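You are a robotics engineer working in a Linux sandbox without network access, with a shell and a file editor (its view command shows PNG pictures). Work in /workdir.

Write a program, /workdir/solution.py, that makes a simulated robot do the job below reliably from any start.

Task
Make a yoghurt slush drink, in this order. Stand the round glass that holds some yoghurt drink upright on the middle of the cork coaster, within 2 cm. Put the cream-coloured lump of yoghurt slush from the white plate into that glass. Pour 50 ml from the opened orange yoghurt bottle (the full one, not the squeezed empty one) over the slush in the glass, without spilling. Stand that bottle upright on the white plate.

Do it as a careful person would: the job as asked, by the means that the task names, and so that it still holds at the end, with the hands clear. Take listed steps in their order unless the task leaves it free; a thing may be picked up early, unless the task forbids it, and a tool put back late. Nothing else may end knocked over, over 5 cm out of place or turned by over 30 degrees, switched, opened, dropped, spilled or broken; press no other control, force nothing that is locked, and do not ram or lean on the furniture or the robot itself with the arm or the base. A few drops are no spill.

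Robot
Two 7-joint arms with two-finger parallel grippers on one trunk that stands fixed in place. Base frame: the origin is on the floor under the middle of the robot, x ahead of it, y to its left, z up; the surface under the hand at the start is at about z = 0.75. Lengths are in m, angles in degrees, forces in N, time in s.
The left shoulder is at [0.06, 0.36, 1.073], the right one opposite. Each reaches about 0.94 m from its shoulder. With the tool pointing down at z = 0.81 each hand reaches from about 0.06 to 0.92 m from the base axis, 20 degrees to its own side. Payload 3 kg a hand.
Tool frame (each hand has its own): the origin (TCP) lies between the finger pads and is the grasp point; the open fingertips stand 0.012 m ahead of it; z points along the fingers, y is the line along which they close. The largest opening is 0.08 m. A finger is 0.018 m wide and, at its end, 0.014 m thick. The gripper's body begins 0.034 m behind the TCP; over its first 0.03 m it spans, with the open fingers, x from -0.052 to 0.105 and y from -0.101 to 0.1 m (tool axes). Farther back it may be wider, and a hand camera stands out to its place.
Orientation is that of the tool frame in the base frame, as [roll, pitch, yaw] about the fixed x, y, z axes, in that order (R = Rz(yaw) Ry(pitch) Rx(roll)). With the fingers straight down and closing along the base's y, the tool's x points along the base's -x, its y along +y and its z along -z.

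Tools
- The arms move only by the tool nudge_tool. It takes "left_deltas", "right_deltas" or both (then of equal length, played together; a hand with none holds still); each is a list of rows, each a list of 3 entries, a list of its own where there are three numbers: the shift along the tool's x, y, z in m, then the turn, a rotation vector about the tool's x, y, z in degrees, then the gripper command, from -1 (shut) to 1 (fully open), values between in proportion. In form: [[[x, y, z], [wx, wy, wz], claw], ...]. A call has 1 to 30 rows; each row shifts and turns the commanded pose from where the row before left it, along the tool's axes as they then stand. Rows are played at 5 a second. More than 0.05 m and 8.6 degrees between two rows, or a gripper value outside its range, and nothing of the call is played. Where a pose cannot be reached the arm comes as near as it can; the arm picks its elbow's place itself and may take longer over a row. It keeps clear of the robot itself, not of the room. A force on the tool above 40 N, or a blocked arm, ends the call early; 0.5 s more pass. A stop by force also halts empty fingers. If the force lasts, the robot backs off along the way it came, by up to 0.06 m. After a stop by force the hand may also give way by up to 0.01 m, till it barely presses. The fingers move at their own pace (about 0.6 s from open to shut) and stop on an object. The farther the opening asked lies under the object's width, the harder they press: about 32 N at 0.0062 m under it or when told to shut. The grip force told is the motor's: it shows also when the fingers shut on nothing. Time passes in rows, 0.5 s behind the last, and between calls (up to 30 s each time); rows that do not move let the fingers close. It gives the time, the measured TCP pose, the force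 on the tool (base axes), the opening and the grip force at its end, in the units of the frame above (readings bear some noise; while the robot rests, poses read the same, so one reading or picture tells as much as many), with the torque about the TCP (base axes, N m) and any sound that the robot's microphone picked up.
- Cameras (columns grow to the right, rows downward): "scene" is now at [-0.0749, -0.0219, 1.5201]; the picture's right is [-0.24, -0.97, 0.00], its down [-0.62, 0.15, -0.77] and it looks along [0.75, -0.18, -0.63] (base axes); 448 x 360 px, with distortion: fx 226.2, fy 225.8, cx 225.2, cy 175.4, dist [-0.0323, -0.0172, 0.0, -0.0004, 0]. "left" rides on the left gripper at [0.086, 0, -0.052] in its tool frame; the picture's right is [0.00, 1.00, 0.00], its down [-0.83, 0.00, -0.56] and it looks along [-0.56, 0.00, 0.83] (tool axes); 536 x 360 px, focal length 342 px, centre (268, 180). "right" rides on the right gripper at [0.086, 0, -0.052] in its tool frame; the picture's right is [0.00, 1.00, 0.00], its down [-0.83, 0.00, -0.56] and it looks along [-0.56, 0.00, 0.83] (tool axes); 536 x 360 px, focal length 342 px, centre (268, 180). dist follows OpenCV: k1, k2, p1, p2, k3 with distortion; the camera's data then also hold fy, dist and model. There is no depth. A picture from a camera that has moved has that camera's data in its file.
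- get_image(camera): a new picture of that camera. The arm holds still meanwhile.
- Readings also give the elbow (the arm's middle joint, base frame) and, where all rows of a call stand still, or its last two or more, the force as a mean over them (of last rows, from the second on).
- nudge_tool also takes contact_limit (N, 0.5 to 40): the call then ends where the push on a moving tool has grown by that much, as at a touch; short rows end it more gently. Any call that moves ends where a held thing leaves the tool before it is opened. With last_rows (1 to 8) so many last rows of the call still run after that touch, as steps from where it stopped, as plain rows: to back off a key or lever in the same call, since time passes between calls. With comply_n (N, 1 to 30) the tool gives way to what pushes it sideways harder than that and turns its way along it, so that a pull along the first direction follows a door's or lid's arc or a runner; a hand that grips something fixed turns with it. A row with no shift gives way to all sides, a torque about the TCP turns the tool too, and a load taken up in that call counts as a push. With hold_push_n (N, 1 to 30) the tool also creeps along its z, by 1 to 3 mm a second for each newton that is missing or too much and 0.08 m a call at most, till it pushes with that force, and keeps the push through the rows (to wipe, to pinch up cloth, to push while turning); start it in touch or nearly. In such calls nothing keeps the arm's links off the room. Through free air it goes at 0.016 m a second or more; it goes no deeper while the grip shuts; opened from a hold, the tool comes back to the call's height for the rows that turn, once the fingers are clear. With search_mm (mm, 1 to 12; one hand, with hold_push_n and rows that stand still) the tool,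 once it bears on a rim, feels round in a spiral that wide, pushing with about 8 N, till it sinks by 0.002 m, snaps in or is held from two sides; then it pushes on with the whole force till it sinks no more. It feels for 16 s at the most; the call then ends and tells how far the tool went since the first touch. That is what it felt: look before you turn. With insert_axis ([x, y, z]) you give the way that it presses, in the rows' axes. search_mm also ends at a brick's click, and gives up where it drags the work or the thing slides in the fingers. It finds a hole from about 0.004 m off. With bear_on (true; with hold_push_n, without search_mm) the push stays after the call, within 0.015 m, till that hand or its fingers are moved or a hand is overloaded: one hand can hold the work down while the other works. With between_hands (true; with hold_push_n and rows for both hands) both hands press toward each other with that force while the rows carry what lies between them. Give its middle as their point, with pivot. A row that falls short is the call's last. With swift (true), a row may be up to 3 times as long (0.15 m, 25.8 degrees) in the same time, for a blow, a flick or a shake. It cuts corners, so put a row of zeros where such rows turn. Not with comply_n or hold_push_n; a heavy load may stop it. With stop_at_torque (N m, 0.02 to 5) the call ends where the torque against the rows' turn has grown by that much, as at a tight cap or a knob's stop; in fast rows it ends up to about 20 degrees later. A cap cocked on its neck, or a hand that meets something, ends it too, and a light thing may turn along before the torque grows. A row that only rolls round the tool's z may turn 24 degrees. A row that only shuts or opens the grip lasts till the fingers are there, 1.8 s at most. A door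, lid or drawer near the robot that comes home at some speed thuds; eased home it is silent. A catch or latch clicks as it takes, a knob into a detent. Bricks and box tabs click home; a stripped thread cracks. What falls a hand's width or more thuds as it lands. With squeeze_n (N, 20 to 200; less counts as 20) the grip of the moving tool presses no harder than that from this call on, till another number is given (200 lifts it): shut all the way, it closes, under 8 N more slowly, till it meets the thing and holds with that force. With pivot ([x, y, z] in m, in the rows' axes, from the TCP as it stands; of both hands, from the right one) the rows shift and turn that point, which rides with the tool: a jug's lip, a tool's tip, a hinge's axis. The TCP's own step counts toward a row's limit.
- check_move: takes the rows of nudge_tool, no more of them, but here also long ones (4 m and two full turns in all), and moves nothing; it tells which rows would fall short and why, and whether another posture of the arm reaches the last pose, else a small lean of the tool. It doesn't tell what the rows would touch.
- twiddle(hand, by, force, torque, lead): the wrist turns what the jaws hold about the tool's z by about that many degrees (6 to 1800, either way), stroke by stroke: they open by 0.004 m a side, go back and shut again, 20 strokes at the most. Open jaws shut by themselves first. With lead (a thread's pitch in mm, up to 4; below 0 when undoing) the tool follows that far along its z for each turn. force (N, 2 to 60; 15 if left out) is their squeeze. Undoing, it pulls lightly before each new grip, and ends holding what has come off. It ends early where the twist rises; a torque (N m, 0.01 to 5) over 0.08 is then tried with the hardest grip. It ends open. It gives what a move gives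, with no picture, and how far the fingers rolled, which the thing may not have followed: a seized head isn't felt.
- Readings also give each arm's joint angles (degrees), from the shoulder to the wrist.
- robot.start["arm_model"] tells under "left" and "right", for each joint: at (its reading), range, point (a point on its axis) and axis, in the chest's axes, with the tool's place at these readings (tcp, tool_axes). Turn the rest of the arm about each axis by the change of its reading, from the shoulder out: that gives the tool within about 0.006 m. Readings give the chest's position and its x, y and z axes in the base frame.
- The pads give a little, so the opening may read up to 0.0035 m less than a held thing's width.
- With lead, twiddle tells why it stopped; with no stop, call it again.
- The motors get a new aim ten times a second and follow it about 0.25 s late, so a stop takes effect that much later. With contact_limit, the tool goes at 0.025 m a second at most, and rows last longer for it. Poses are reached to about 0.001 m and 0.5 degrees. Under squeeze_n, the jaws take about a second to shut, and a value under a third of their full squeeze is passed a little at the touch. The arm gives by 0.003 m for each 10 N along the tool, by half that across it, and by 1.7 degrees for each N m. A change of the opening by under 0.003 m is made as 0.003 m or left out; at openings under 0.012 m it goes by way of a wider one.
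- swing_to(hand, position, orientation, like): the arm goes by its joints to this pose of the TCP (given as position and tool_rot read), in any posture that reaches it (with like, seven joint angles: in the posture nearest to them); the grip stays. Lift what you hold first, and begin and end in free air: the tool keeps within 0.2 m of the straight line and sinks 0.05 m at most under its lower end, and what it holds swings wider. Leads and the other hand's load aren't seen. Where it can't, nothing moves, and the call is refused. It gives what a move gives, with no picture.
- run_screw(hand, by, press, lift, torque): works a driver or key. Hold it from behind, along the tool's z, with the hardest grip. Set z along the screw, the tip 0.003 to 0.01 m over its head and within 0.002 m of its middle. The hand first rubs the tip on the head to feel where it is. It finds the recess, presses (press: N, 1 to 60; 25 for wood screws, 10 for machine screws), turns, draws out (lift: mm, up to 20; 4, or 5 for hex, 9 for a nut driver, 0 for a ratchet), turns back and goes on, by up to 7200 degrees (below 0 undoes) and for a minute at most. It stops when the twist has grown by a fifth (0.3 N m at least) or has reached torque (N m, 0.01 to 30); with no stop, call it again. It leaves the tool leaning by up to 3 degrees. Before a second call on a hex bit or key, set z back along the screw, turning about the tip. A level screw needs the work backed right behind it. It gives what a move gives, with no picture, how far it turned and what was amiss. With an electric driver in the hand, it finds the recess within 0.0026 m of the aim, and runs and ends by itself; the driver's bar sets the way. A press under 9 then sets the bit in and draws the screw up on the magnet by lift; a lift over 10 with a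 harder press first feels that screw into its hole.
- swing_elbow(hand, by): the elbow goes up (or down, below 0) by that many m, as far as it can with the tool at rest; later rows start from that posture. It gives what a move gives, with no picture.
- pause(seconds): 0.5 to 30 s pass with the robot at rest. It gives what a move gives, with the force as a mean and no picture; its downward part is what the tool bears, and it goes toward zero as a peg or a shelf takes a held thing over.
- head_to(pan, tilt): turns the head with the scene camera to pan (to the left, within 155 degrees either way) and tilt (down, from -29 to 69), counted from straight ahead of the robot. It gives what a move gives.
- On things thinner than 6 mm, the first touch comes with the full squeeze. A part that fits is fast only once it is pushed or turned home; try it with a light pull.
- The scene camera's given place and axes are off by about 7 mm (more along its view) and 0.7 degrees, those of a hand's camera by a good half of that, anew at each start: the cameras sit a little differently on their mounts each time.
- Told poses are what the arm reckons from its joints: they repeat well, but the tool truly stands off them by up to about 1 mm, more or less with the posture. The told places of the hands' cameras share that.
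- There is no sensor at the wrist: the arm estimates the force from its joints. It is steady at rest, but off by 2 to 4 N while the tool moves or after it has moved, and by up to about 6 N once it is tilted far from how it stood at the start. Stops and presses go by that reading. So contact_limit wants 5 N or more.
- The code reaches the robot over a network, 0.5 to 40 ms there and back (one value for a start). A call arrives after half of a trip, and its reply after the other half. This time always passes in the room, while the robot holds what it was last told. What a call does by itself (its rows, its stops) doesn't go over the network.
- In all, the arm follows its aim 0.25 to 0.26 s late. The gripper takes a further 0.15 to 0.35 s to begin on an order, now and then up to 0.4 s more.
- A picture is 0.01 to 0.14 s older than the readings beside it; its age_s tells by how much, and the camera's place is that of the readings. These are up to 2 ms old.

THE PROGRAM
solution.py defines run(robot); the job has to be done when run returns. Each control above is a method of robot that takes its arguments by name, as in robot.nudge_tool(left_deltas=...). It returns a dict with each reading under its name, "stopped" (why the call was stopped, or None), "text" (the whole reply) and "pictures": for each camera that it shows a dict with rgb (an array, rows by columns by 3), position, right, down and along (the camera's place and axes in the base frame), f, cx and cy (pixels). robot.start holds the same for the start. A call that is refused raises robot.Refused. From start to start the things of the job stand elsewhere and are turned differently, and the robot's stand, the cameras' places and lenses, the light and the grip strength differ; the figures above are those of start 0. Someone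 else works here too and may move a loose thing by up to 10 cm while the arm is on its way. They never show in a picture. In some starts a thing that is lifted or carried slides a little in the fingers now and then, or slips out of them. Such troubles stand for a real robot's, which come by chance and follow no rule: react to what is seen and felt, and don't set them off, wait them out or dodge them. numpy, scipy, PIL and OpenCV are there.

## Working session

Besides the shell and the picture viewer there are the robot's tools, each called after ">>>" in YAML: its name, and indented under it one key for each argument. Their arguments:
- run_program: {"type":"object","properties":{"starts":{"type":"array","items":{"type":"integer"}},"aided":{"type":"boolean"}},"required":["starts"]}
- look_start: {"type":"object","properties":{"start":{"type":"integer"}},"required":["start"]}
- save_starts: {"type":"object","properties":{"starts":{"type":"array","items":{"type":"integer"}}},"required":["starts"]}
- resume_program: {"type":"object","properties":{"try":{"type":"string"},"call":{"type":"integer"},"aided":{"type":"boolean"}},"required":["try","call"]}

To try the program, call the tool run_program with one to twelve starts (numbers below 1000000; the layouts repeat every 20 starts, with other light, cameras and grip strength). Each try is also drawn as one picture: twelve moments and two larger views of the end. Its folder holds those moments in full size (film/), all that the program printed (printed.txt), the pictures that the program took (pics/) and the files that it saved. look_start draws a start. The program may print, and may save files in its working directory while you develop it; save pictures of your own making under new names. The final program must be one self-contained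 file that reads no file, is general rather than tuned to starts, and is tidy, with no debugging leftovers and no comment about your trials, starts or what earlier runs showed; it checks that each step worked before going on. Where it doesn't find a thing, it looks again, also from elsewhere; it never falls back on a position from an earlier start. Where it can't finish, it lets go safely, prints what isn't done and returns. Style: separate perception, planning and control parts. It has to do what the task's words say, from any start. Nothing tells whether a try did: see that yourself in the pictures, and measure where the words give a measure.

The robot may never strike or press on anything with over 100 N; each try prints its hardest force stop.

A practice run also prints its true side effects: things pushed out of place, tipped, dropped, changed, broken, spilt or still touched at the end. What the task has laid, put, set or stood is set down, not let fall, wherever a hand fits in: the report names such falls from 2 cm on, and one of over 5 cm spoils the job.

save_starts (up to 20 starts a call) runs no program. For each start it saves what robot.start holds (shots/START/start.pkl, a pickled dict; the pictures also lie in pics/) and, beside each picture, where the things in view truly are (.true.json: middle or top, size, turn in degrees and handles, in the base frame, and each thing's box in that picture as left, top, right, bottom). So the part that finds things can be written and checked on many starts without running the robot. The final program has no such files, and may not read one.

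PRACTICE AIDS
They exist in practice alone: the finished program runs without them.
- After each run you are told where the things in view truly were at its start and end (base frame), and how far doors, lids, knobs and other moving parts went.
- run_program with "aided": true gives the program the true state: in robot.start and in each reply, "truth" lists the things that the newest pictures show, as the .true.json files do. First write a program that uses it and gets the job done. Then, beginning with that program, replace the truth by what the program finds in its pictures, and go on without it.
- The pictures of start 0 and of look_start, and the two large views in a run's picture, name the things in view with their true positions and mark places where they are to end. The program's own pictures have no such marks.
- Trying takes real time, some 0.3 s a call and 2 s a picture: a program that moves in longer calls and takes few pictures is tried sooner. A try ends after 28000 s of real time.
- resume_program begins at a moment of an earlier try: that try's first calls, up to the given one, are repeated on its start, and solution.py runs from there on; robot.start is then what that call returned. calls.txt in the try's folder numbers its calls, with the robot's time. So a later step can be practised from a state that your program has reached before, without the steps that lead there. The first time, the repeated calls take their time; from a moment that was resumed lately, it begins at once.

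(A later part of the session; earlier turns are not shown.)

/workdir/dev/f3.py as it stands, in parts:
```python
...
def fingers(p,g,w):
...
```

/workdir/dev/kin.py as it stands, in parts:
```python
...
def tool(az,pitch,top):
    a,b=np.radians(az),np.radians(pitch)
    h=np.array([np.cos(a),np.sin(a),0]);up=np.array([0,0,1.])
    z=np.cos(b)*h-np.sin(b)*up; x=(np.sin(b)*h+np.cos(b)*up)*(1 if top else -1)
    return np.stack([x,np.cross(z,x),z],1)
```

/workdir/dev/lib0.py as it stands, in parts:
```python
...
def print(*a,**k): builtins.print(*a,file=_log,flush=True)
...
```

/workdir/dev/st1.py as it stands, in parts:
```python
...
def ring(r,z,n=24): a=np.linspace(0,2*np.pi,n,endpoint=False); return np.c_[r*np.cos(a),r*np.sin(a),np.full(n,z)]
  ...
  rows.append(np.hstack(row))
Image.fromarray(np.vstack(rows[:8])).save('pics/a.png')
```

View /workdir/pics/b.png

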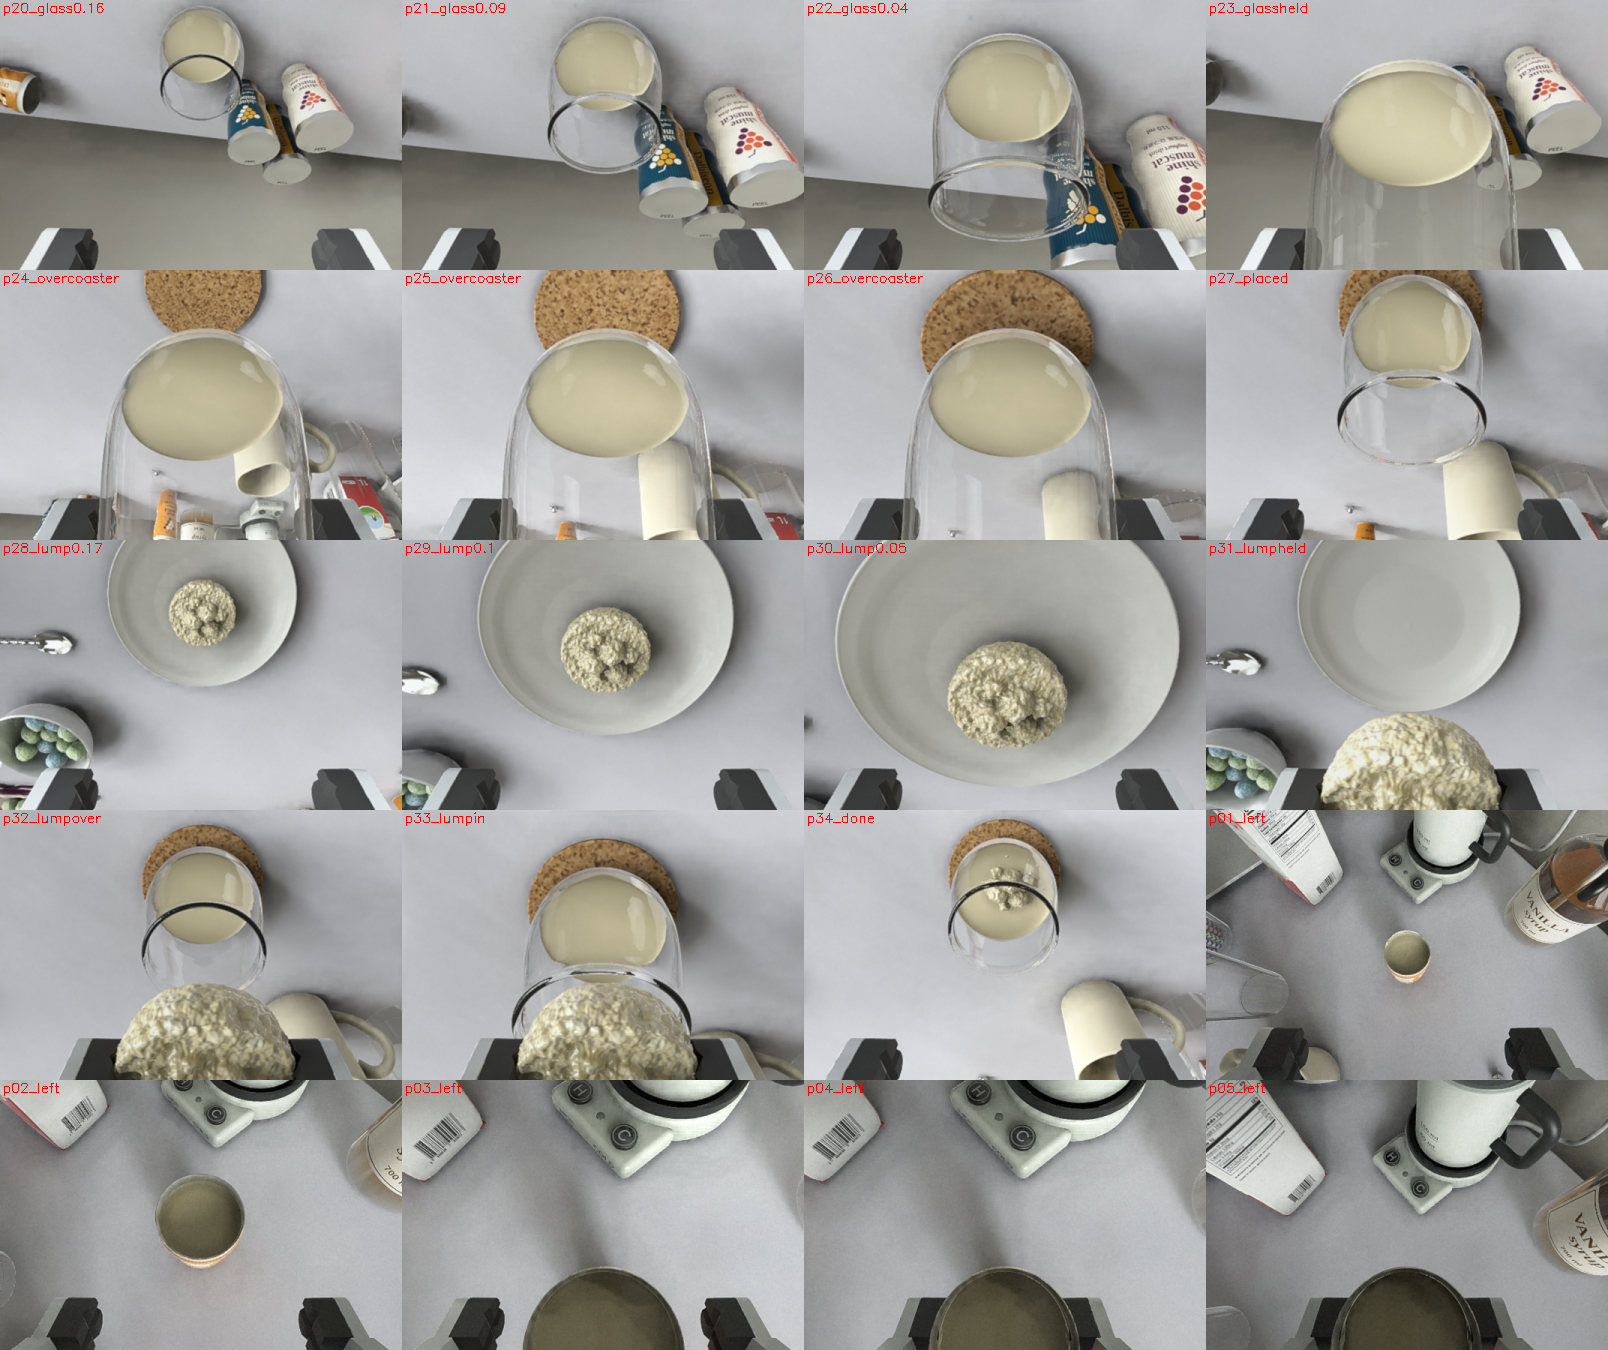

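```bash
mkdir -p /workdir/src; cd /workdir; cat > src/a_head.py <<'E'
"""Make a yoghurt slush drink with a two-armed robot.

The glass goes onto the coaster, the slush into the glass, 50 ml of yoghurt drink
over the slush and the bottle onto the plate. The file has five parts: the things,
perception, planning, control and the job itself.

Lengths are in metres and angles in degrees. A pose is [x, y, z, heading, pitch]: the
fingers point along the heading, pitched below the horizontal, with the hand camera on
their upper side (pitch 90 is straight down). The fingers always close horizontally.
"""
import itertools
from dataclasses import dataclass, replace

import cv2
import numpy as np
from scipy import ndimage, optimize
from scipy.spatial import cKDTree
from scipy.spatial.transform import Rotation

TABLE = 0.75
PORTION_ML = 50.0
HANDS = ("left", "right")
UP = np.array([0.0, 0.0, 1.0])
OPEN = 0.08
FINGERTIP = 0.012
CAMERA_PLACE = np.array([0.086, 0.0, -0.052])
CAMERA_PITCH = 34.2


class Failure(Exception):
    """A step cannot be finished."""


def ramp(value, zero, one):
    """Map the range from zero to one onto 0..1, clipped."""
    return np.clip((value - zero) / (one - zero), 0.0, 1.0)


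def circle(radius, height, count=24):
    angles = np.linspace(0, 2 * np.pi, count, endpoint=False)
    return np.c_[radius * np.cos(angles), radius * np.sin(angles), np.full(count, height)]


def disc(radius, height):
    return np.vstack([circle(radius, height, 10), circle(radius / 2, height, 5)])


def direction(heading, pitch=0.0):
    """Unit vector along a heading, pitched below the horizontal."""
    heading, pitch = np.broadcast_arrays(np.radians(heading), np.radians(pitch))
    return np.stack([np.cos(pitch) * np.cos(heading), np.cos(pitch) * np.sin(heading), -np.sin(pitch)], -1)


def tool_axes(poses):
    """Rotation matrices of the tool at one or many poses."""
    heading, pitch = poses[..., 3], poses[..., 4]
    x, z = direction(heading, pitch - 90), direction(heading, pitch)
    return np.stack([x, np.cross(z, x), z], -1)


def read_tool(reading, hand):
    """Measured place and axes of a tool."""
    axes = Rotation.from_euler("xyz", reading[hand + "_tool_rot"], degrees=True).as_matrix()
    return np.array(reading[hand + "_position"]), axes


def gap(a, b):
    """Horizontal distance of two points."""
    return float(np.hypot(a[0] - b[0], a[1] - b[1]))


# ======================================================================================
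# The things
# ======================================================================================

@dataclass(frozen=True, eq=False)
class Patch:
    """Points of a thing over which a picture's field has a telling mean."""
    field: str
    points: np.ndarray
    bad: float
    good: float
    floor: float = 0.0


@dataclass(frozen=True, eq=False)
class Ring:
    """A level circle across which a field falls outward by some contrast, or shows a dark line."""
    field: str
    radius: float
    height: float
    contrast: float
    line: bool = False


@dataclass(frozen=True, eq=False)
class Kind:
    """What a round thing looks like. Heights count from its foot."""
    name: str
    profile: tuple
    edge: Ring
    patches: tuple
    seat: float = 0.0

    @property
    def radius(self):
        return max(radius for radius, _ in self.profile)

    @property
    def height(self):
        return self.profile[-1][1]


GLASS = Kind(
    "glass", ((0.028, 0.0), (0.037, 0.01), (0.040, 0.026), (0.034, 0.07), (0.034, 0.092)),
    Ring("light", 0.0325, 0.091, 0.2, line=True),
    (Patch("cream", disc(0.024, 0.02), 0.4, 0.8), Patch("cream", circle(0.056, 0.02), 0.7, 0.3)))
COASTER = Kind(
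    "coaster", ((0.05, 0.0), (0.05, 0.006)),
    Ring("warm", 0.05, 0.005, 0.08),
    (Patch("cork", circle(0.045, 0.006), 0.3, 0.7), Patch("cork", circle(0.06, 0.003), 0.6, 0.25)), seat=0.006)
PLATE = Kind(
    "plate", ((0.05, 0.0), (0.085, 0.02)),
    Ring("pale", 0.085, 0.02, 0.15),
    (Patch("white", circle(0.072, 0.016), 0.4, 0.8),), seat=0.006)
LUMP = Kind(
    "lump of slush", ((0.012, 0.0), (0.025, 0.01), (0.029, 0.022), (0.024, 0.032), (0.012, 0.042)),
    Ring("warm", 0.0295, 0.022, 0.03),
    (Patch("cream", disc(0.02, 0.026), 0.4, 0.8), Patch("cream", circle(0.04, 0.022), 0.6, 0.25),
     Patch("rough", disc(0.017, 0.03), 0.008, 0.02)))
BOTTLE = Kind(
    "opened bottle", ((0.018, 0.0), (0.023, 0.03), (0.0235, 0.097)),
    Ring("shaded cream", 0.0215, 0.097, 0.35),
    (Patch("cream", disc(0.015, 0.097), 0.4, 0.8), Patch("cream", circle(0.029, 0.097), 0.7, 0.35),
     Patch("rough", disc(0.009, 0.097), 0.04, 0.02, floor=0.3),
     Patch("orange", np.vstack([circle(0.021, z, 12) for z in (0.03, 0.05, 0.07)]), 0.0, 0.1, floor=0.7)))
KINDS = (GLASS, COASTER, PLATE, LUMP, BOTTLE)


E
cat > src/b_perception.py <<'E'
# ======================================================================================
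# Perception
# ======================================================================================

class Pinhole:
    """The geometry of a picture: the camera's place, its right, down and along axes, and its lens."""

    def __init__(self, position, axes, picture):
        self.position, self.axes = position, axes
        self.focal = picture["f"]
        self.centre = np.array([picture["cx"], picture["cy"]]) - 0.5
        self.shape = picture["rgb"].shape[:2]

    def project(self, points):
        local = (points - self.position) @ self.axes
        return self.centre + self.focal * local[..., :2] / np.maximum(local[..., 2:], 1e-3)

    def on_level(self, pixels, z):
        """Where the rays through pixels meet the height z."""
        rays = np.c_[(pixels - self.centre) / self.focal, np.ones(len(pixels))] @ self.axes.T
        return self.position + rays * ((z - self.position[2]) / np.minimum(rays[:, 2], -1e-3))[:, None]

    def homography(self, z):
        """The map from [x, y, 1] at the height z to the picture."""
        lens = np.array([[self.focal, 0, self.centre[0]], [0, self.focal, self.centre[1]], [0, 0, 1]])
        return lens @ self.axes.T @ np.c_[np.eye(3)[:, :2], z * UP - self.position]

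    def pixel_size(self, point):
        return np.linalg.norm(point - self.position) / self.focal


def told_axes(picture):
    return np.array([picture["right"], picture["down"], picture["along"]]).T


def sample(image, pixels):
    """Interpolated values at pixels; NaN outside of the picture."""
    return ndimage.map_coordinates(image, [pixels[..., 1], pixels[..., 0]], order=1, cval=np.nan)


class HandCamera:
    """A hand's camera, with its colour cast and its true place on the mount."""

    def __init__(self, start, hand):
        picture = start["pictures"][hand]
        place, axes = read_tool(start, hand)
        self.told = Pinhole(axes.T @ (picture["position"] - place), axes.T @ told_axes(picture), picture)
        self.mount = self.told
        self.gains = np.ones(3)

    def calibrate(self, pictures):
        """Balance the colours on the table top and align the camera with the open fingers."""
        pixels = np.vstack([picture["rgb"][::4, ::4].reshape(-1, 3) for picture in pictures])
        logs = np.log(pixels[(pixels.max(1) < 250) & (pixels.min(1) > 60)].astype(float))
        self.gains = np.exp(np.median(logs - logs.mean(1, keepdims=True), 0))
        light = np.log(np.mean([picture["rgb"].mean(2) for picture in pictures], 0) + 10)
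        points, brighter = self._finger_edges()

        def mount(error):
            roll = Rotation.from_rotvec([0, 0, error[3] / 100]).as_matrix()
            return Pinhole(self.told.position + error[:3] / 1000, self.told.axes @ roll, pictures[0])

        def misfit(error, step):
            camera = mount(error)
            rise = sample(light, camera.project(points + step * brighter))
            rise -= sample(light, camera.project(points - step * brighter))
            return -np.nansum(np.tanh(rise / 0.6))

        shifts = itertools.product(*[np.arange(-12.0, 13.0, 2.0)] * 3, [0.0])
        error = min(map(np.array, shifts), key=lambda shift: misfit(shift, 0.0015))
        for step in (0.001, 0.0004):
            simplex = error + 1000 * step * np.vstack([np.zeros(4), np.eye(4)])
            error = optimize.minimize(misfit, error, (step,), "Nelder-Mead", options={"initial_simplex": simplex}).x
        self.mount = mount(error)

    @staticmethod
    def _finger_edges():
        """Points on the edges of the dark pads and white backs of the fingers, and their brighter sides."""
        pad, back, tip = OPEN / 2 + 0.0095, OPEN / 2 + 0.0145, 0.0106
        edges = [(pad, z, 1, 0) for z in np.linspace(-0.003, 0.009, 14)]
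        edges += [(back, z, -1, 0) for z in np.linspace(-0.003, 0.008, 6)]
        edges += [(y, tip, 0, 1) for y in np.linspace(OPEN / 2 + 0.001, pad - 0.0015, 12)]
        edges += [(y, tip, 0, -1) for y in np.linspace(pad + 0.001, back - 0.0015, 5)]
        both = np.array([(0.009, side * y, z, 0, side * dy, dz) for side in (-1, 1) for y, z, dy, dz in edges])
        return both[:, :3], both[:, 3:]

    def view(self, picture, opening=OPEN, load=None):
        """Make a view of a picture, leaving out the fingers and a load (points in the tool's frame)."""
        axes = told_axes(picture) @ self.told.axes.T
        place = picture["position"] - axes @ self.told.position
        corners = itertools.product((-0.013, 0.011), (-0.002, 0.018), (-0.03, 0.014))
        finger = np.array([(x, opening / 2 + y + (y > 0) * (z < 0) * 0.025, z) for x, y, z in corners])
        hidden = np.zeros(self.mount.shape, np.uint8)
        for body in [finger, finger * [1, -1, 1]] + ([] if load is None else [load]):
            cv2.fillConvexPoly(hidden, cv2.convexHull(self.mount.project(body).astype(np.int32)), 1)
        return View(place + axes @ self.mount.position, axes @ self.mount.axes, picture, self.gains, hidden > 0)


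class View(Pinhole):
    """A picture, split into fields that tell colours and texture. Hidden pixels are NaN."""

    def __init__(self, position, axes, picture, gains, hidden):
        super().__init__(position, axes, picture)
        self.hidden = hidden
        self.grey = picture["rgb"].astype(np.float32).mean(2)
        image = cv2.GaussianBlur(picture["rgb"].astype(np.float32), (0, 0), 0.8)
        clipped = ramp(image.min(2, keepdims=True), 235, 252)
        red, green, blue = np.moveaxis(image / (gains + clipped * (1 - gains)) + 3, 2, 0).astype(np.float32)
        total = red + green + blue
        light = np.log(total / 3 + 10)
        warm = (red - blue) / total
        hue = (red - green) / np.maximum(red - blue, 1.0)
        brown = ramp(hue, 0.28, 0.36) * ramp(hue, 0.72, 0.62)
        fields = {
            "light": light,
            "warm": warm,
            "pale": light + 6 * np.clip(warm, -0.02, 0.03),
            "shaded cream": 6 * np.clip(warm, 0, 0.1) - light,
            "white": ramp(abs(warm), 0.06, 0.04) * ramp(light, 4.1, 4.5),
            "cream": ramp(warm, 0.03, 0.05) * ramp(warm, 0.16, 0.13) * ramp(hue, -0.4, -0.1) * ramp(hue, 0.45, 0.33),
            "cork": ramp(warm, 0.1, 0.14) * ramp(warm, 0.33, 0.28) * brown,
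            "orange": ramp(warm, 0.15, 0.22) * brown,
            "rough": cv2.blur(abs(light - cv2.GaussianBlur(light, (0, 0), 2.0)), (5, 5)),
        }
        self.fields = {name: np.where(hidden, np.nan, field).astype(np.float32) for name, field in fields.items()}

    def read(self, field, feet, points):
        """Nearest values of a field at the points of a thing, for many places of its foot."""
        local = ((feet - self.position) @ self.axes).astype(np.float32)[:, None] + (points @ self.axes).astype(np.float32)
        pixels = np.rint(self.centre + self.focal * local[..., :2] / np.maximum(local[..., 2:], 1e-3)).astype(int)
        inside = np.all((pixels >= 0) & (pixels < self.shape[::-1]), -1)
        pixels[~inside] = 0
        return np.where(inside, self.fields[field][pixels[..., 1], pixels[..., 0]], np.nan)


def seen_mean(values):
    """Row means over the values in view; NaN where too few are."""
    seen = np.isfinite(values).sum(1)
    return np.where(seen >= 0.35 * values.shape[1], np.nansum(values, 1) / np.maximum(seen, 1), np.nan)


def match_patch(view, patch, feet):
    quality = ramp(seen_mean(view.read(patch.field, feet, patch.points)), patch.bad, patch.good)
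    return patch.floor + (1 - patch.floor) * np.nan_to_num(quality)


def match_ring(view, ring, feet):
    """The share of a ring that shows, for many places of the foot."""
    step = max(0.003, 2.5 * view.pixel_size(np.median(feet, 0)))

    def values(offset):
        return view.read(ring.field, feet, circle(ring.radius + offset, ring.height, 40))

    if ring.line:
        response = np.minimum(values(-step), values(step)) - np.minimum(values(-step / 4), values(step / 4))
    else:
        response = values(-step) - values(step)
    share = np.clip(response / ring.contrast, -0.3, 1)
    cover = np.isfinite(share).mean(1)
    return np.nan_to_num(seen_mean(share)) * ramp(cover, -1.0, 0.8)


def trace_edge(view, ring, points, reach):
    """Look across a closed curve for its edge: the pixels found, the curve's normals and the edge's strength."""
    pixels = view.project(points)
    tangents = np.roll(pixels, -1, 0) - np.roll(pixels, 1, 0)
    normals = tangents[:, ::-1] * [1, -1] / np.linalg.norm(tangents, axis=1, keepdims=True)
    normals *= np.sign(np.sum((pixels - pixels.mean(0)) * normals))
    half = int(round(4 * (max(2.0, 0.002 / view.pixel_size(points.mean(0))) if ring.line else 1.5)))
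    offsets = np.arange(-int(4 * reach) - half, int(4 * reach) + half + 1) / 4
    across = sample(view.fields[ring.field], pixels[:, None] + offsets[:, None] * normals[:, None])
    inner, middle, outer = across[:, :-2 * half], across[:, half:-half], across[:, 2 * half:]
    response = (inner + outer) / 2 - middle - abs(inner - outer) / 4 if ring.line else inner - outer
    seen = np.isfinite(response).all(1)
    response = np.nan_to_num(response)
    best = response.argmax(1)
    strength = np.where(seen, ramp(response.max(1), 0.25 * ring.contrast, ring.contrast), 0)
    return pixels + offsets[half:-half][best, None] * normals, normals, strength


def fit_curve(view, ring, curve, guess, reaches=(5, 3, 2)):
    """Fit the parameters of curve(parameters) to a ring's edge. Gives them and the share of the curve that fits."""
    for reach in reaches:
        found, normals, strength = trace_edge(view, ring, curve(guess), reach)

        def misses(parameters):
            return np.sum((view.project(curve(parameters)) - found) * normals, 1)

        guess = optimize.least_squares(lambda p: np.r_[misses(p) * strength, 30 * (p - guess)], guess,
                                       loss="cauchy", f_scale=0.7, x_scale=0.001).x
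    return guess, float(np.mean(strength * (abs(misses(guess)) < 1.5)))


@dataclass(frozen=True)
class Sighting:
    foot: np.ndarray
    score: float


def find(view, kind, z, near=None, within=np.inf):
    """The best match of a thing with its foot at the height z, or None."""
    rows, columns = np.mgrid[-40:view.shape[0] + 40:2, -40:view.shape[1] + 40:2]
    feet = view.on_level(np.c_[columns.ravel(), rows.ravel()], z + kind.edge.height) - kind.edge.height * UP
    feet = feet[np.linalg.norm(feet - view.position, axis=1) < 0.85]
    if near is not None:
        feet = feet[np.linalg.norm((feet - near)[:, :2], axis=1) < within]
    scores = np.ones(len(feet))
    for patch in kind.patches:
        scores = scores * match_patch(view, patch, feet)
        feet, scores = feet[scores > 0.25], scores[scores > 0.25]
    if not len(feet):
        return None
    scores = scores * match_ring(view, kind.edge, feet)
    foot, outline = feet[scores.argmax()], circle(kind.edge.radius, kind.edge.height, 90)
    reach = max(4.0, 0.004 / view.pixel_size(foot + kind.edge.height * UP))
    place, _ = fit_curve(view, kind.edge, lambda xy: outline + np.r_[xy, z], foot[:2], (reach, reach, 3))
    return Sighting(np.r_[place, z], float(scores.max()))


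def find_in_all(views, kind, z, near=None, within=np.inf):
    """The place of a thing on which most views agree, or None."""
    sightings = [find(view, kind, z, near, within) for view in views]
    sightings = [sighting for sighting in sightings if sighting and sighting.score > 0.2]
    groups = [[other for other in sightings if gap(other.foot, one.foot) < 0.015] for one in sightings]
    best = max(groups, key=lambda group: sum(sighting.score ** 2 for sighting in group), default=[])
    scores = [sighting.score for sighting in best]
    if len(best) < 2 or max(scores) < SURE:
        return None
    return Sighting(np.average([sighting.foot for sighting in best], 0, scores), max(scores))


SURE = 0.3


E
cat > dev/t1.py <<'E'
import sys,glob,pickle,time,numpy as np
exec(open('/workdir/src/a_head.py').read()+open('/workdir/src/b_perception.py').read())
np.set_printoptions(precision=1,suppress=True,linewidth=200)
KEY={GLASS:'round glass',COASTER:'coaster',PLATE:'side plate',LUMP:'lump of yoghurt slush',BOTTLE:'opened yoghurt bottle'}
def load(d):
    st=pickle.load(open(d+'/start.pkl','rb')); T={t['name']:t for t in st['truth']}; cams={}; V=[]
    for h in HANDS:
        D=[pickle.load(open(f,'rb')) for f in sorted(glob.glob(f'{d}/p*_sv{h[0].upper()}.pkl'))]
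        for x in D: T.update({t['name']:t for t in x['truth']})
        cams[h]=HandCamera(st,h); cams[h].calibrate([x['pic'] for x in D]); V+=[cams[h].view(x['pic']) for x in D]
    return st,T,cams,V
if __name__=='__main__':
  for d in sorted(glob.glob('runs/007*')+glob.glob('runs/006*')):
    t=time.time(); st,T,cams,V=load(d); line=d[5:]+' %.0fs'%(time.time()-t)
    for k in KINDS:
        t=time.time(); z=0.756 if k is LUMP else 0.75; S=[find(v,k,z) for v in V]; c=np.array(T[KEY[k]]['centre'])
        good=[s for s in S if s and gap(s.foot,c)<0.015]; bad=[s.score for s in S if s and gap(s.foot,c)>=0.015]
        e=np.array([(s.foot-c)[:2]*1e3 for s in good]) if good else np.zeros((1,2))
        line+=f' | {k.name[:6]} n{len(good)} {np.median([s.score for s in good] or [0]):.2f} bad {max(bad or [0]):.2f} e{np.median(e,0)} {time.time()-t:.0f}s'
    print(line,flush=True)
E
python dev/t1.py
```

```text
006_start13 1s | glass n8 0.40 bad 0.21 e[2.2 0.8] 2s | coaste n17 1.00 bad 0.00 e[0.8 1.1] 2s | plate n9 0.93 bad 0.59 e[1.1 0.3] 7s | lump o n7 1.00 bad 1.00 e[1.  1.3] 1s | opened n8 0.86 bad 0.48 e[ 0.9 -0.4] 1s
006_start17 1s | glass n6 0.41 bad 0.50 e[-0.5 -0.2] 1s | coaste n10 0.94 bad 0.56 e[-0.6  0.2] 2s | plate n11 0.90 bad 0.82 e[ 0.1 -1.1] 6s | lump o n8 0.99 bad 0.96 e[0.1 0.3] 1s | opened n11 0.87 bad 0.40 e[-2.3 -0.8] 1s
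006_start18 1s | glass n8 0.38 bad 0.37 e[ 0.6 -0. ] 2s | coaste n5 1.00 bad 0.66 e[1.1 0.9] 2s | plate n10 0.95 bad 0.69 e[-0.5 -0.4] 6s | lump o n7 1.00 bad 1.00 e[-0.7  1.3] 1s | opened n12 0.72 bad 0.44 e[ 0.5 -0.3] 1s
006_start2 1s | glass n8 0.38 bad 0.26 e[ 0.  -0.2] 2s | coaste n15 1.00 bad 0.00 e[ 0.4 -0.1] 2s | plate n8 0.96 bad 0.76 e[-0.7 -0.9] 6s | lump o n8 0.99 bad 0.94 e[-0.3  0.9] 1s | opened n11 0.82 bad 0.46 e[-0.8 -0.7] 1s
006_start3 1s | glass n8 0.31 bad 0.16 e[-2.8 -1.8] 2s | coaste n16 1.00 bad 0.35 e[-2.2 -0.1] 2s | plate n13 0.91 bad 0.58 e[-3.2 -2.4] 6s | lump o n5 1.00 bad 0.99 e[-3.1 -1.9] 1s | opened n12 0.80 bad 0.59 e[ 1.3 -0.1] 1s
006_start5 1s | glass n9 0.39 bad 0.28 e[2.5 3.1] 1s | coaste n18 1.00 bad 0.00 e[-0.3  3.1] 2s | plate n10 0.98 bad 0.61 e[0.9 1.5] 6s | lump o n8 1.00 bad 0.98 e[1.6 3. ] 1s | opened n12 0.84 bad 0.47 e[-1.4  1.4] 1s
006_start6 1s | glass n6 0.31 bad 0.22 e[0.4 2.3] 1s | coaste n9 0.82 bad 0.82 e[-0.7  1.8] 2s | plate n8 0.97 bad 0.65 e[-0.4  1.1] 6s | lump o n8 1.00 bad 0.87 e[-0.6  2.3] 1s | opened n7 0.81 bad 0.65 e[-1.   1.8] 1s
006_start9 1s | glass n9 0.29 bad 0.21 e[-0.8  0.9] 2s | coaste n12 1.00 bad 0.83 e[-1.2  1.5] 2s | plate n10 0.96 bad 0.55 e[-1.  -0.6] 6s | lump o n8 0.97 bad 0.86 e[-1.1  1. ] 1s | opened n8 0.70 bad 0.65 e[-1.2  1.7] 1s
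007_start0 1s | glass n6 0.39 bad 0.30 e[-1.7  0.4] 1s | coaste n12 0.97 bad 0.57 e[-2.4  0. ] 1s | plate n4 0.93 bad 0.76 e[ 0.8 -2.7] 4s | lump o n3 0.99 bad 1.00 e[ 0.3 -0.9] 1s | opened n7 0.91 bad 0.50 e[-5.5  2.1] 1s
007_start13 1s | glass n6 0.43 bad 0.23 e[ 2.  -0.2] 1s | coaste n13 1.00 bad 0.62 e[0.9 0.9] 2s | plate n3 0.97 bad 0.70 e[1.1 0. ] 5s | lump o n3 1.00 bad 1.00 e[0.6 1.8] 1s | opened n9 0.82 bad 0.51 e[ 0.8 -1. ] 1s
007_start22 1s | glass n6 0.40 bad 0.23 e[ 2.3 -1.6] 1s | coaste n14 0.96 bad 0.55 e[1.3 0.4] 1s | plate n3 0.96 bad 0.85 e[ 0.3 -1.7] 5s | lump o n3 1.00 bad 0.91 e[-0.2  0.1] 1s | opened n9 0.81 bad 0.33 e[ 1.4 -1.4] 1s
007_start7 1s | glass n7 0.39 bad 0.41 e[-1.8  0.9] 1s | coaste n14 1.00 bad 0.46 e[-3.   1.5] 1s | plate n3 1.00 bad 0.64 e[4.1 0.4] 5s | lump o n3 1.00 bad 0.99 e[3.4 1.6] 1s | opened n9 0.73 bad 0.48 e[-2.9  0.3] 1s
```

```bash
cd /workdir; cat > dev/t2.py <<'E'
exec(open('/workdir/dev/t1.py').read().split("if __name__")[0])
from PIL import Image
B={k:[] for k in KINDS}
for d in sorted(glob.glob('runs/007*')+glob.glob('runs/006*'))[::2]:
    st,T,cams,V=load(d); pics=[pickle.load(open(f,'rb'))['pic'] for h in 'LR' for f in sorted(glob.glob(f'{d}/p*_sv{h}.pkl'))]
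    for k in KINDS:
        z=0.756 if k is LUMP else 0.75; c=np.array(T[KEY[k]]['centre']); bad=[]
        for v,p in zip(V,pics):
            s=find(v,k,z)
            if s and gap(s.foot,c)>0.015:
                im=p['rgb'].copy(); u=v.project(s.foot+circle(k.edge.radius,k.edge.height,20))
                for q in u: cv2.circle(im,tuple(q.astype(int).tolist()),1,(255,0,0),-1)
                w=200 if k is PLATE else 110
                im=cv2.resize(cv2.getRectSubPix(im,(w,w),tuple(np.clip(u.mean(0),0,[535,359]).tolist())),(130,130)); cv2.putText(im,'%.2f'%s.score+(' r%.3f'%np.nanmean(v.read('rough',s.foot[None],k.patches[2].points)) if k in(LUMP,BOTTLE) else ''),(2,12),0,0.45,(0,0,255),1); bad.append((s.score,im))
        B[k]+=[b[1] for b in sorted(bad,key=lambda b:-b[0])[:2]]
        if k in(LUMP,BOTTLE): print(d,k.name,[round(float(x),3) for x in [np.nanmean(v.read('rough',np.r_[c[:2],z][None],k.patches[2].points)) for v in V] if np.isfinite(x)])
Image.fromarray(np.vstack([np.hstack((B[k]+[np.zeros((130,130,3),np.uint8)]*12)[:12]) for k in KINDS])).save('pics/a.png')
E
python -W ignore dev/t2.py
```

```text
runs/006_start13 lump of slush [0.102, 0.1, 0.049, 0.066, 0.076, 0.076, 0.064, 0.052]
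runs/006_start13 opened bottle [0.018, 0.019, 0.012, 0.012, 0.013, 0.011, 0.008, 0.009]
runs/006_start18 lump of slush [0.102, 0.11, 0.114, 0.096, 0.049, 0.057, 0.072, 0.071, 0.057, 0.05]
runs/006_start18 opened bottle [0.016, 0.024, 0.023, 0.022, 0.012, 0.013, 0.007, 0.01, 0.018, 0.015, 0.016, 0.01, 0.007]
runs/006_start3 lump of slush [0.082, 0.081, 0.123, 0.04, 0.054, 0.062, 0.065, 0.054, 0.043, 0.049, 0.06, 0.057]
runs/006_start3 opened bottle [0.018, 0.016, 0.022, 0.018, 0.013, 0.015, 0.006, 0.01, 0.016, 0.014, 0.01, 0.009, 0.007]
runs/006_start6 lump of slush [0.075, 0.076, 0.045, 0.061, 0.072, 0.068, 0.058, 0.047]
runs/006_start6 opened bottle [0.018, 0.02, 0.021, 0.016, 0.012, 0.016, 0.018, 0.037, 0.013]
runs/007_start0 lump of slush [0.076, 0.071, 0.072]
runs/007_start0 opened bottle [0.105, 0.037, 0.03, 0.042, 0.019, 0.017, 0.023]
runs/007_start22 lump of slush [0.079, 0.07, 0.074]
runs/007_start22 opened bottle [0.016, 0.016, 0.015, 0.016, 0.015, 0.012, 0.011, 0.01, 0.013]
```

View /workdir/pics/a.png

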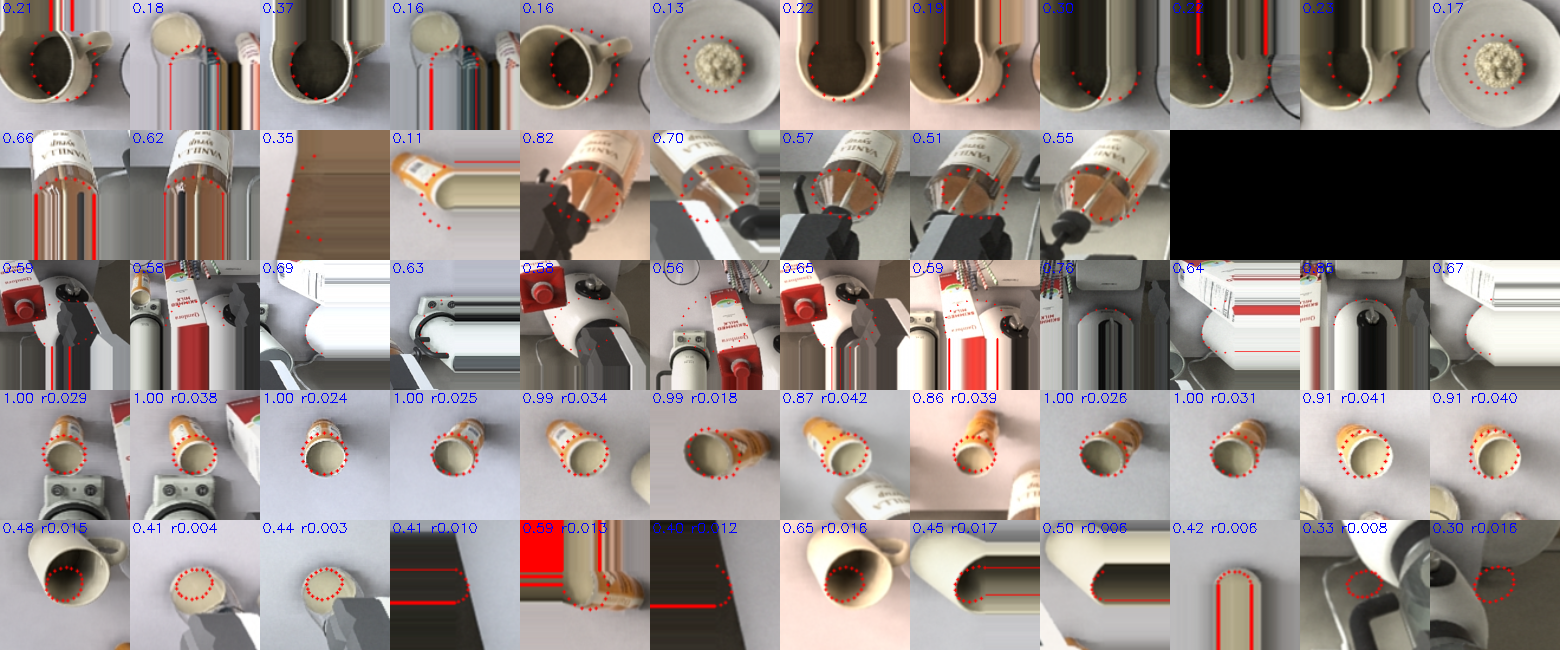

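```bash
cd /workdir; python - <<'E'
s=open('src/a_head.py').read()
s=s.replace('''    contrast: float
    line: bool = False
''','''    contrast: float
    line: bool = False
    share: float = 0.9
''')
s=s.replace('''Ring("light", 0.0325, 0.091, 0.2, line=True),
    (Patch("cream", disc(0.024, 0.02), 0.4, 0.8), Patch("cream", circle(0.056, 0.02), 0.7, 0.3)))''','''Ring("light", 0.0325, 0.091, 0.2, line=True, share=0.5),
    (Patch("cream", disc(0.024, 0.02), 0.4, 0.8), Patch("cream", circle(0.056, 0.02), 0.7, 0.3),
     Patch("light", disc(0.015, 0.02), 4.2, 4.6)))''')
s=s.replace('''Patch("cork", circle(0.06, 0.003), 0.6, 0.25)), seat''','''Patch("cork", circle(0.06, 0.003), 0.6, 0.25),
     Patch("cork", disc(0.034, 0.006), 0.5, 0.9)), seat''')
s=s.replace('''Patch("rough", disc(0.017, 0.03), 0.008, 0.02)))''','''Patch("rough", disc(0.01, 0.036), 0.018, 0.04), Patch("orange", circle(0.036, 0.022), 0.15, 0.03, floor=0.3)))''')
open('src/a_head.py','w').write(s)
s=open('src/b_perception.py').read()
s=s.replace('''def seen_mean(values):
    """Row means over the values in view; NaN where too few are."""
    seen = np.isfinite(values).sum(1)
    return np.where(seen >= 0.35 * values.shape[1], np.nansum(values, 1) / np.maximum(seen, 1), np.nan)


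def match_patch(view, patch, feet):
    quality = ramp(seen_mean(view.read(patch.field, feet, patch.points)), patch.bad, patch.good)
    return patch.floor + (1 - patch.floor) * np.nan_to_num(quality)


def match_ring(view, ring, feet):
    """The share of a ring that shows, for many places of the foot."""''','''def seen_mean(values):
    """Row means over the values in view; NaN where none is."""
    seen = np.isfinite(values).sum(1)
    return np.where(seen > 0, np.nansum(values, 1) / np.maximum(seen, 1), np.nan)


def match_patch(view, patch, feet):
    quality = ramp(seen_mean(view.read(patch.field, feet, patch.points)), patch.bad, patch.good)
    return patch.floor + (1 - patch.floor) * np.nan_to_num(quality, nan=0.9)


def match_ring(view, ring, feet, cover):
    """How well a ring shows for many places of the foot, if the part cover of it has to be in view."""''')
s=s.replace('''    share = np.clip(response / ring.contrast, -0.3, 1)
    cover = np.isfinite(share).mean(1)
    return np.nan_to_num(seen_mean(share)) * ramp(cover, -1.0, 0.8)''','''    shown = np.nan_to_num(seen_mean(np.clip(response / ring.contrast, -0.3, 1)))
    return shown / ring.share * ramp(np.isfinite(response).mean(1), cover - 0.2, cover)''')
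s=s.replace('''def find(view, kind, z, near=None, within=np.inf):''','''def find(view, kind, z, near=None, within=np.inf, cover=0.9):''')
s=s.replace('''match_ring(view, kind.edge, feet)
''','''match_ring(view, kind.edge, feet, cover)
''')
s=s.replace('''    scores = np.ones(len(feet))
''','''    rim = view.read(kind.edge.field, feet, circle(kind.edge.radius, kind.edge.height, 8))
    feet = feet[np.isfinite(rim).mean(1) > cover - 0.3]
    scores = np.ones(len(feet))
''')
s=s.replace("return Sighting(np.r_[place, z], float(scores.max()))","return Sighting(np.r_[place, z], min(1.0, float(scores.max())))")
s=s.replace('''    def view(self, picture, opening=OPEN, load=None):
        """Make a view of a picture, leaving out the fingers and a load (points in the tool's frame)."""
        axes = told_axes(picture) @ self.told.axes.T
        place = picture["position"] - axes @ self.told.position
''','''    def view(self, picture, opening=OPEN, blockers=()):
        """Make a view of a picture, leaving out the fingers and other blocking bodies (sets of points)."""
        axes = told_axes(picture) @ self.told.axes.T
        place = picture["position"] - axes @ self.told.position
        camera = Pinhole(place + axes @ self.mount.position, axes @ self.mount.axes, picture)
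''')
s=s.replace('''        hidden = np.zeros(self.mount.shape, np.uint8)
        for body in [finger, finger * [1, -1, 1]] + ([] if load is None else [load]):
            cv2.fillConvexPoly(hidden, cv2.convexHull(self.mount.project(body).astype(np.int32)), 1)
        return View(place + axes @ self.mount.position, axes @ self.mount.axes, picture, self.gains, hidden > 0)''','''        hidden = np.zeros(camera.shape, np.uint8)
        for body in [place + finger * [1, side, 1] @ axes.T for side in (-1, 1)] + list(blockers):
            cv2.fillConvexPoly(hidden, cv2.convexHull(camera.project(body).clip(-9e3, 9e3).astype(np.int32)), 1)
        return View(camera.position, camera.axes, picture, self.gains, hidden > 0)''')
open('src/b_perception.py','w').write(s)
s=open('src/a_head.py').read()
s=s.replace('''        return self.profile[-1][1]
''','''        return self.profile[-1][1]

    def hull(self, foot, margin=0.002):
        """Points around the thing, standing at foot."""
        return foot + np.vstack([circle(radius + margin, z + side * margin)
                                 for radius, z in self.profile for side in (-1, 1)])
''')
open('src/a_head.py','w').write(s)
E
cat > dev/t3.py <<'E'
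exec(open('/workdir/dev/t1.py').read().split("if __name__")[0])
for d in sorted(glob.glob('runs/006*')):
    st,T,cams,V=load(d); line=d[9:]; cam=cams['right']
    for f in sorted(glob.glob(d+'/p[23]*.pkl')):
        n=f.split('_')[-1][:-4]; x=pickle.load(open(f,'rb')); T.update({t['name']:t for t in x['truth']}); p=x['pic']
        if n in('scene','glassheld','lumpin') or n.startswith('sv'): continue
        tp=p['position']-(told_axes(p)@cam.told.axes.T)@cam.told.position
        jobs={'glass':[(GLASS,.75,None,.9)],'overc':[(COASTER,.75,GLASS.hull(tp-[0,0,.082]),.45)],'place':[(GLASS,.756,None,.9),(COASTER,.75,GLASS.hull(np.r_[T['round glass']['centre'][:2],.756]),.3)],'lump0':[(LUMP,.756,None,.9)],'lumph':[(PLATE,.75,LUMP.hull(tp-[0,0,.026]),.6)],'lumpo':[(GLASS,.756,LUMP.hull(tp-[0,0,.026]),.6)],'done':[(GLASS,.756,None,.9)]}[n[:5]]
        for k,z,b,cov in jobs:
            v=cam.view(p,OPEN if b is None or n=='placed' else .06,[] if b is None else [b]); c=np.array(T[KEY[k]]['centre']); s=find(v,k,z,c,0.13,cov)
            line+=f' |{n[:2]}{n[-2:]} '+(f'{s.score:.2f} {(s.foot-c)[0]*1e3:.1f},{(s.foot-c)[1]*1e3:.1f}' if s else 'none')
    print(line,flush=True)
E
python dev/t3.py; python dev/t1.py | sed 's/ [0-9]*s//g; s/e\[[^]]*\]//g'
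```

```text
start13 |gl16 1.00 1.5,1.1 |gl09 0.95 -2.6,-0.1 |gl04 0.85 0.0,-0.7 |over 0.97 0.0,0.7 |over 0.97 0.3,0.9 |over 1.00 -0.8,-0.1 |pled 0.94 2.3,1.1 |pled 1.00 0.9,0.8 |lu17 1.00 0.6,0.9 |lu.1 1.00 1.9,0.8 |lu05 0.91 4.3,1.1 |luld 0.89 0.6,-0.0 |luer 1.00 1.8,1.1 |done 1.00 1.2,0.4
start17 |gl16 1.00 1.3,-1.0 |gl09 1.00 -1.0,-1.1 |gl04 0.52 -0.9,-3.0 |over 0.53 -0.6,-0.0 |over 0.53 0.8,0.2 |over 0.69 -0.5,-0.7 |pled 0.98 2.2,-0.4 |pled 0.63 1.8,-0.3 |lu17 1.00 1.1,0.3 |lu.1 1.00 2.4,0.5 |lu05 1.00 -2.3,-0.2 |luld 0.96 0.1,-1.5 |luer 1.00 1.6,-0.3 |done 1.00 0.7,-0.2
start18 |gl16 0.89 0.1,0.5 |gl09 0.91 -4.3,0.6 |gl04 0.45 -11.2,1.2 |over 0.83 -1.8,0.2 |over 0.83 -0.6,-0.2 |over 1.00 -1.6,-1.1 |pled 0.95 0.7,0.5 |pled 1.00 0.0,-0.1 |lu17 1.00 -1.3,0.7 |lu.1 1.00 -2.1,0.9 |lu05 1.00 1.8,0.5 |luld 0.93 -1.0,0.5 |luer 1.00 -0.0,0.6 |done 1.00 0.8,0.2
start2 |gl16 0.91 0.3,-0.2 |gl09 0.78 -3.6,-0.9 |gl04 0.69 2.0,-0.3 |over 0.83 -0.5,-0.6 |over 0.69 -0.1,-0.6 |over 1.00 -0.8,-1.1 |pled 0.91 0.9,-0.5 |pled 0.88 -0.0,-1.0 |lu17 1.00 0.3,0.3 |lu.1 1.00 0.9,0.1 |lu05 0.97 3.1,-0.1 |luld 1.00 -1.1,-0.6 |luer 1.00 0.7,-0.0 |done 1.00 1.1,-0.4
start3 |gl16 0.95 -0.6,-1.4 |gl09 0.86 -6.7,-1.7 |gl04 0.66 -0.4,-1.5 |over 0.34 -2.2,-1.7 |over 0.42 -1.4,-0.8 |over 0.76 -1.8,-1.3 |pled 0.77 0.6,-0.9 |pled 0.63 0.2,-0.7 |lu17 1.00 -1.1,-0.3 |lu.1 1.00 2.0,0.1 |lu05 1.00 2.5,-0.7 |luld 0.99 -2.2,-2.1 |luer 1.00 -0.3,-1.0 |done 1.00 -0.2,-0.9
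start5 |gl16 1.00 2.4,2.9 |gl09 1.00 -2.6,0.9 |gl04 0.60 1.3,1.2 |over 0.83 -0.5,1.7 |over 0.83 -0.1,0.4 |over 1.00 -1.3,1.9 |pled 0.90 -4.2,0.4 |pled 1.00 0.0,1.4 |lu17 1.00 1.0,1.8 |lu.1 1.00 3.0,1.3 |lu05 0.93 4.8,1.7 |luld 0.99 0.8,0.6 |luer 1.00 1.4,1.0 |done 1.00 1.0,1.0
start6 |gl16 0.91 0.8,0.2 |gl09 0.99 -3.6,-0.5 |gl04 0.73 -0.9,-2.4 |over 0.56 -0.7,0.2 |over 0.68 -0.1,-0.1 |over 1.00 -0.7,-0.7 |pled 0.72 1.4,-0.8 |pled 0.88 0.5,-0.3 |lu17 1.00 -0.5,1.2 |lu.1 1.00 1.6,0.5 |lu05 0.95 3.7,0.3 |luld 0.96 0.0,-0.4 |luer 1.00 0.8,-0.5 |done 1.00 0.1,-0.5
start9 |gl16 0.99 0.1,-0.2 |gl09 0.77 -4.8,-0.1 |gl04 0.64 2.2,0.7 |over 0.14 -1.4,-0.1 |over 0.19 22.7,2.0 |over 0.42 -0.3,-0.1 |pled 0.88 1.0,0.2 |pled 0.38 0.9,-0.3 |lu17 1.00 -1.1,0.4 |lu.1 1.00 1.2,0.4 |lu05 0.98 3.2,0.4 |luld 0.94 -1.0,-1.4 |luer 1.00 0.7,-0.2 |done 1.00 -0.3,-0.5
006_start13 | glass n6 0.83 bad 0.28  | coaste n14 1.00 bad 0.12  | plate n7 0.98 bad 0.60  | lump o n8 1.00 bad 0.63  | opened n8 0.95 bad 0.54 
006_start17 | glass n7 0.82 bad 0.24  | coaste n9 0.56 bad 0.19  | plate n6 1.00 bad 0.74  | lump o n7 1.00 bad 0.63  | opened n9 0.96 bad 0.51 
006_start18 | glass n6 0.86 bad 0.22  | coaste n5 0.77 bad 0.21  | plate n7 1.00 bad 0.48  | lump o n9 1.00 bad 0.54  | opened n9 0.73 bad 0.34 
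006_start2 | glass n6 0.90 bad 0.29  | coaste n15 1.00 bad 0.00  | plate n5 1.00 bad 0.58  | lump o n8 1.00 bad 0.74  | opened n11 0.91 bad 0.39 
006_start3 | glass n5 0.64 bad 0.32  | coaste n15 1.00 bad 0.14  | plate n8 1.00 bad 0.63  | lump o n8 1.00 bad 0.56  | opened n8 0.91 bad 0.45 
006_start5 | glass n7 0.89 bad 0.25  | coaste n17 1.00 bad 0.48  | plate n6 0.98 bad 0.52  | lump o n8 1.00 bad 0.63  | opened n11 0.92 bad 0.35 
006_start6 | glass n6 0.54 bad 0.23  | coaste n5 1.00 bad 0.29  | plate n5 1.00 bad 0.62  | lump o n8 1.00 bad 0.60  | opened n6 0.94 bad 0.73 
006_start9 | glass n7 0.58 bad 0.25  | coaste n10 1.00 bad 0.00  | plate n5 1.00 bad 0.48  | lump o n8 1.00 bad 0.60  | opened n8 0.78 bad 0.72 
007_start0 | glass n6 0.81 bad 0.32  | coaste n9 1.00 bad 0.20  | plate n3 1.00 bad 0.63  | lump o n3 1.00 bad 0.65  | opened n7 1.00 bad 0.33 
007_start13 | glass n6 0.85 bad 0.34  | coaste n9 1.00 bad 0.52  | plate n3 1.00 bad 0.59  | lump o n3 1.00 bad 0.62  | opened n8 0.95 bad 0.35 
007_start22 | glass n5 0.78 bad 0.31  | coaste n12 1.00 bad 0.59  | plate n3 1.00 bad 0.65  | lump o n3 1.00 bad 0.75  | opened n8 0.91 bad 0.36 
007_start7 | glass n6 0.81 bad 0.27  | coaste n10 1.00 bad 0.41  | plate n3 1.00 bad 0.53  | lump o n3 1.00 bad 0.62  | opened n7 0.81 bad 0.45 
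```

```bash
cd /workdir; python - <<'E'
import pickle,numpy as np
np.set_printoptions(precision=3,suppress=True,linewidth=200)
st=pickle.load(open('shots/0/start.pkl','rb')); m=st['arm_model']['left']
print(np.array(m['point'])); print(m['tcp'],m['at'])
E
grep -h -i "short" runs/*/printed.txt runs/*/log.txt 2>/dev/null | cut -c1-600 | head -5; grep -h STOPPED runs/*/log.txt runs/*/printed.txt | sort | uniq -c | cut -c1-250; cat dev/k1.py
```

```text
[[0.06  0.36  0.   ]
 [0.06  0.36  0.   ]
 [0.088 0.35  0.315]
 [0.162 0.315 0.307]
 [0.513 0.149 0.245]
 [0.513 0.149 0.245]
 [0.592 0.111 0.138]]
[0.592, 0.1111, 0.0383] [20.54, 5.38, 4.72, 105.77, -0.5, 68.94, 25.41]
{'stopped': None, 'text': 'left hand would fall short: row 2 (row 2: joint 2 at its end (1 is at the shoulder); short by 0.676 m and 0.0 degrees; no clear posture reaches the last pose from here)', 'left hand would fall short': 'row 2 (row 2: joint 2 at its end (1 is at the shoulder); short by 0.676 m and 0.0 degrees; no clear posture reaches the last pose from here)', 'truth': [{'name': 'round glass', 'centre': [0.852, -0.159, 0.796], 'size': [0.081, 0.08, 0.092], 'yaw': -90.0, 'tilt': 0, 'foot_top_z': [0.75, 0.842]}, {'name': 'coaster', 'centre': [0.58, 0.002, 0.753], 'size': [0.1, 0.1, 0.00
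      9 STOPPED stopped in row 9 (right hand): the force on the tool changed by as much as was asked; the commanded pose now lies on the row's line, as far along as the tool got
import sys;sys.path.insert(0,'/workdir/dev')
from kin import *
import pickle,json
np.set_printoptions(precision=0,suppress=True,linewidth=200)
st=pickle.load(open('shots/0/start.pkl','rb'))
K=Kin(st,'left')
print(K.fk([69.5, 48.9, -58.2, 123.8, -42.7, -4.3, 101.2])[0]*1000)
azs=np.arange(-180,180,15)
rng=np.random.default_rng(0)
def marg(p,pitch,top):
    out=[]
    R=np.array([tool(a,pitch,top) for a in azs]); best=np.full(len(azs),-1.);bq=np.zeros((len(azs),7))
    for q7 in (-170,-60,60):
        q0=np.tile([np.degrees(np.arctan2(0.36-p[1],p[0]-0.06)),20,0,110,0,50,q7],(len(azs),1))
        q,e=K.ik(np.array(p),R,q0,pull=0.2)
        m=np.minimum(q-K.lo,K.hi-q).min(1); m[e>0.001]=-1
        b=m>best;best[b]=m[b];bq[b]=q[b]
    return best,bq
print(' '*40,azs)
for name,p in [('b0',[0.754,0.256,0.828]),('b13',[0.695,0.401,0.828]),('b19',[0.833,0.157,0.828]),('b2',[0.706,-0.084,0.828]),('b3',[0.514,0.131,0.828]),('plate17',[0.49,-0.28,0.835]),('plate18',[0.44,-0.08,0.835])]:
    for top in (1,0):
        print(f'{name:10s} top={top} 40'.ljust(40),' '.join(f'{x:4.0f}' for x in marg(p,40,top)[0]))
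for name,p in [('c18',[0.296,0.117,0.88]),('c3',[0.746,0.036,0.88]),('c16',[0.633,-0.148,0.88]),('c17',[0.382,-0.084,0.88]),('c0',[0.58,0,0.88])]:
    for top in (1,0):
      for pitch in (40,115):
        print(f'{name:10s} top={top} {pitch}'.ljust(40),' '.join(f'{x:4.0f}' for x in marg(p,pitch,top)[0]))
```

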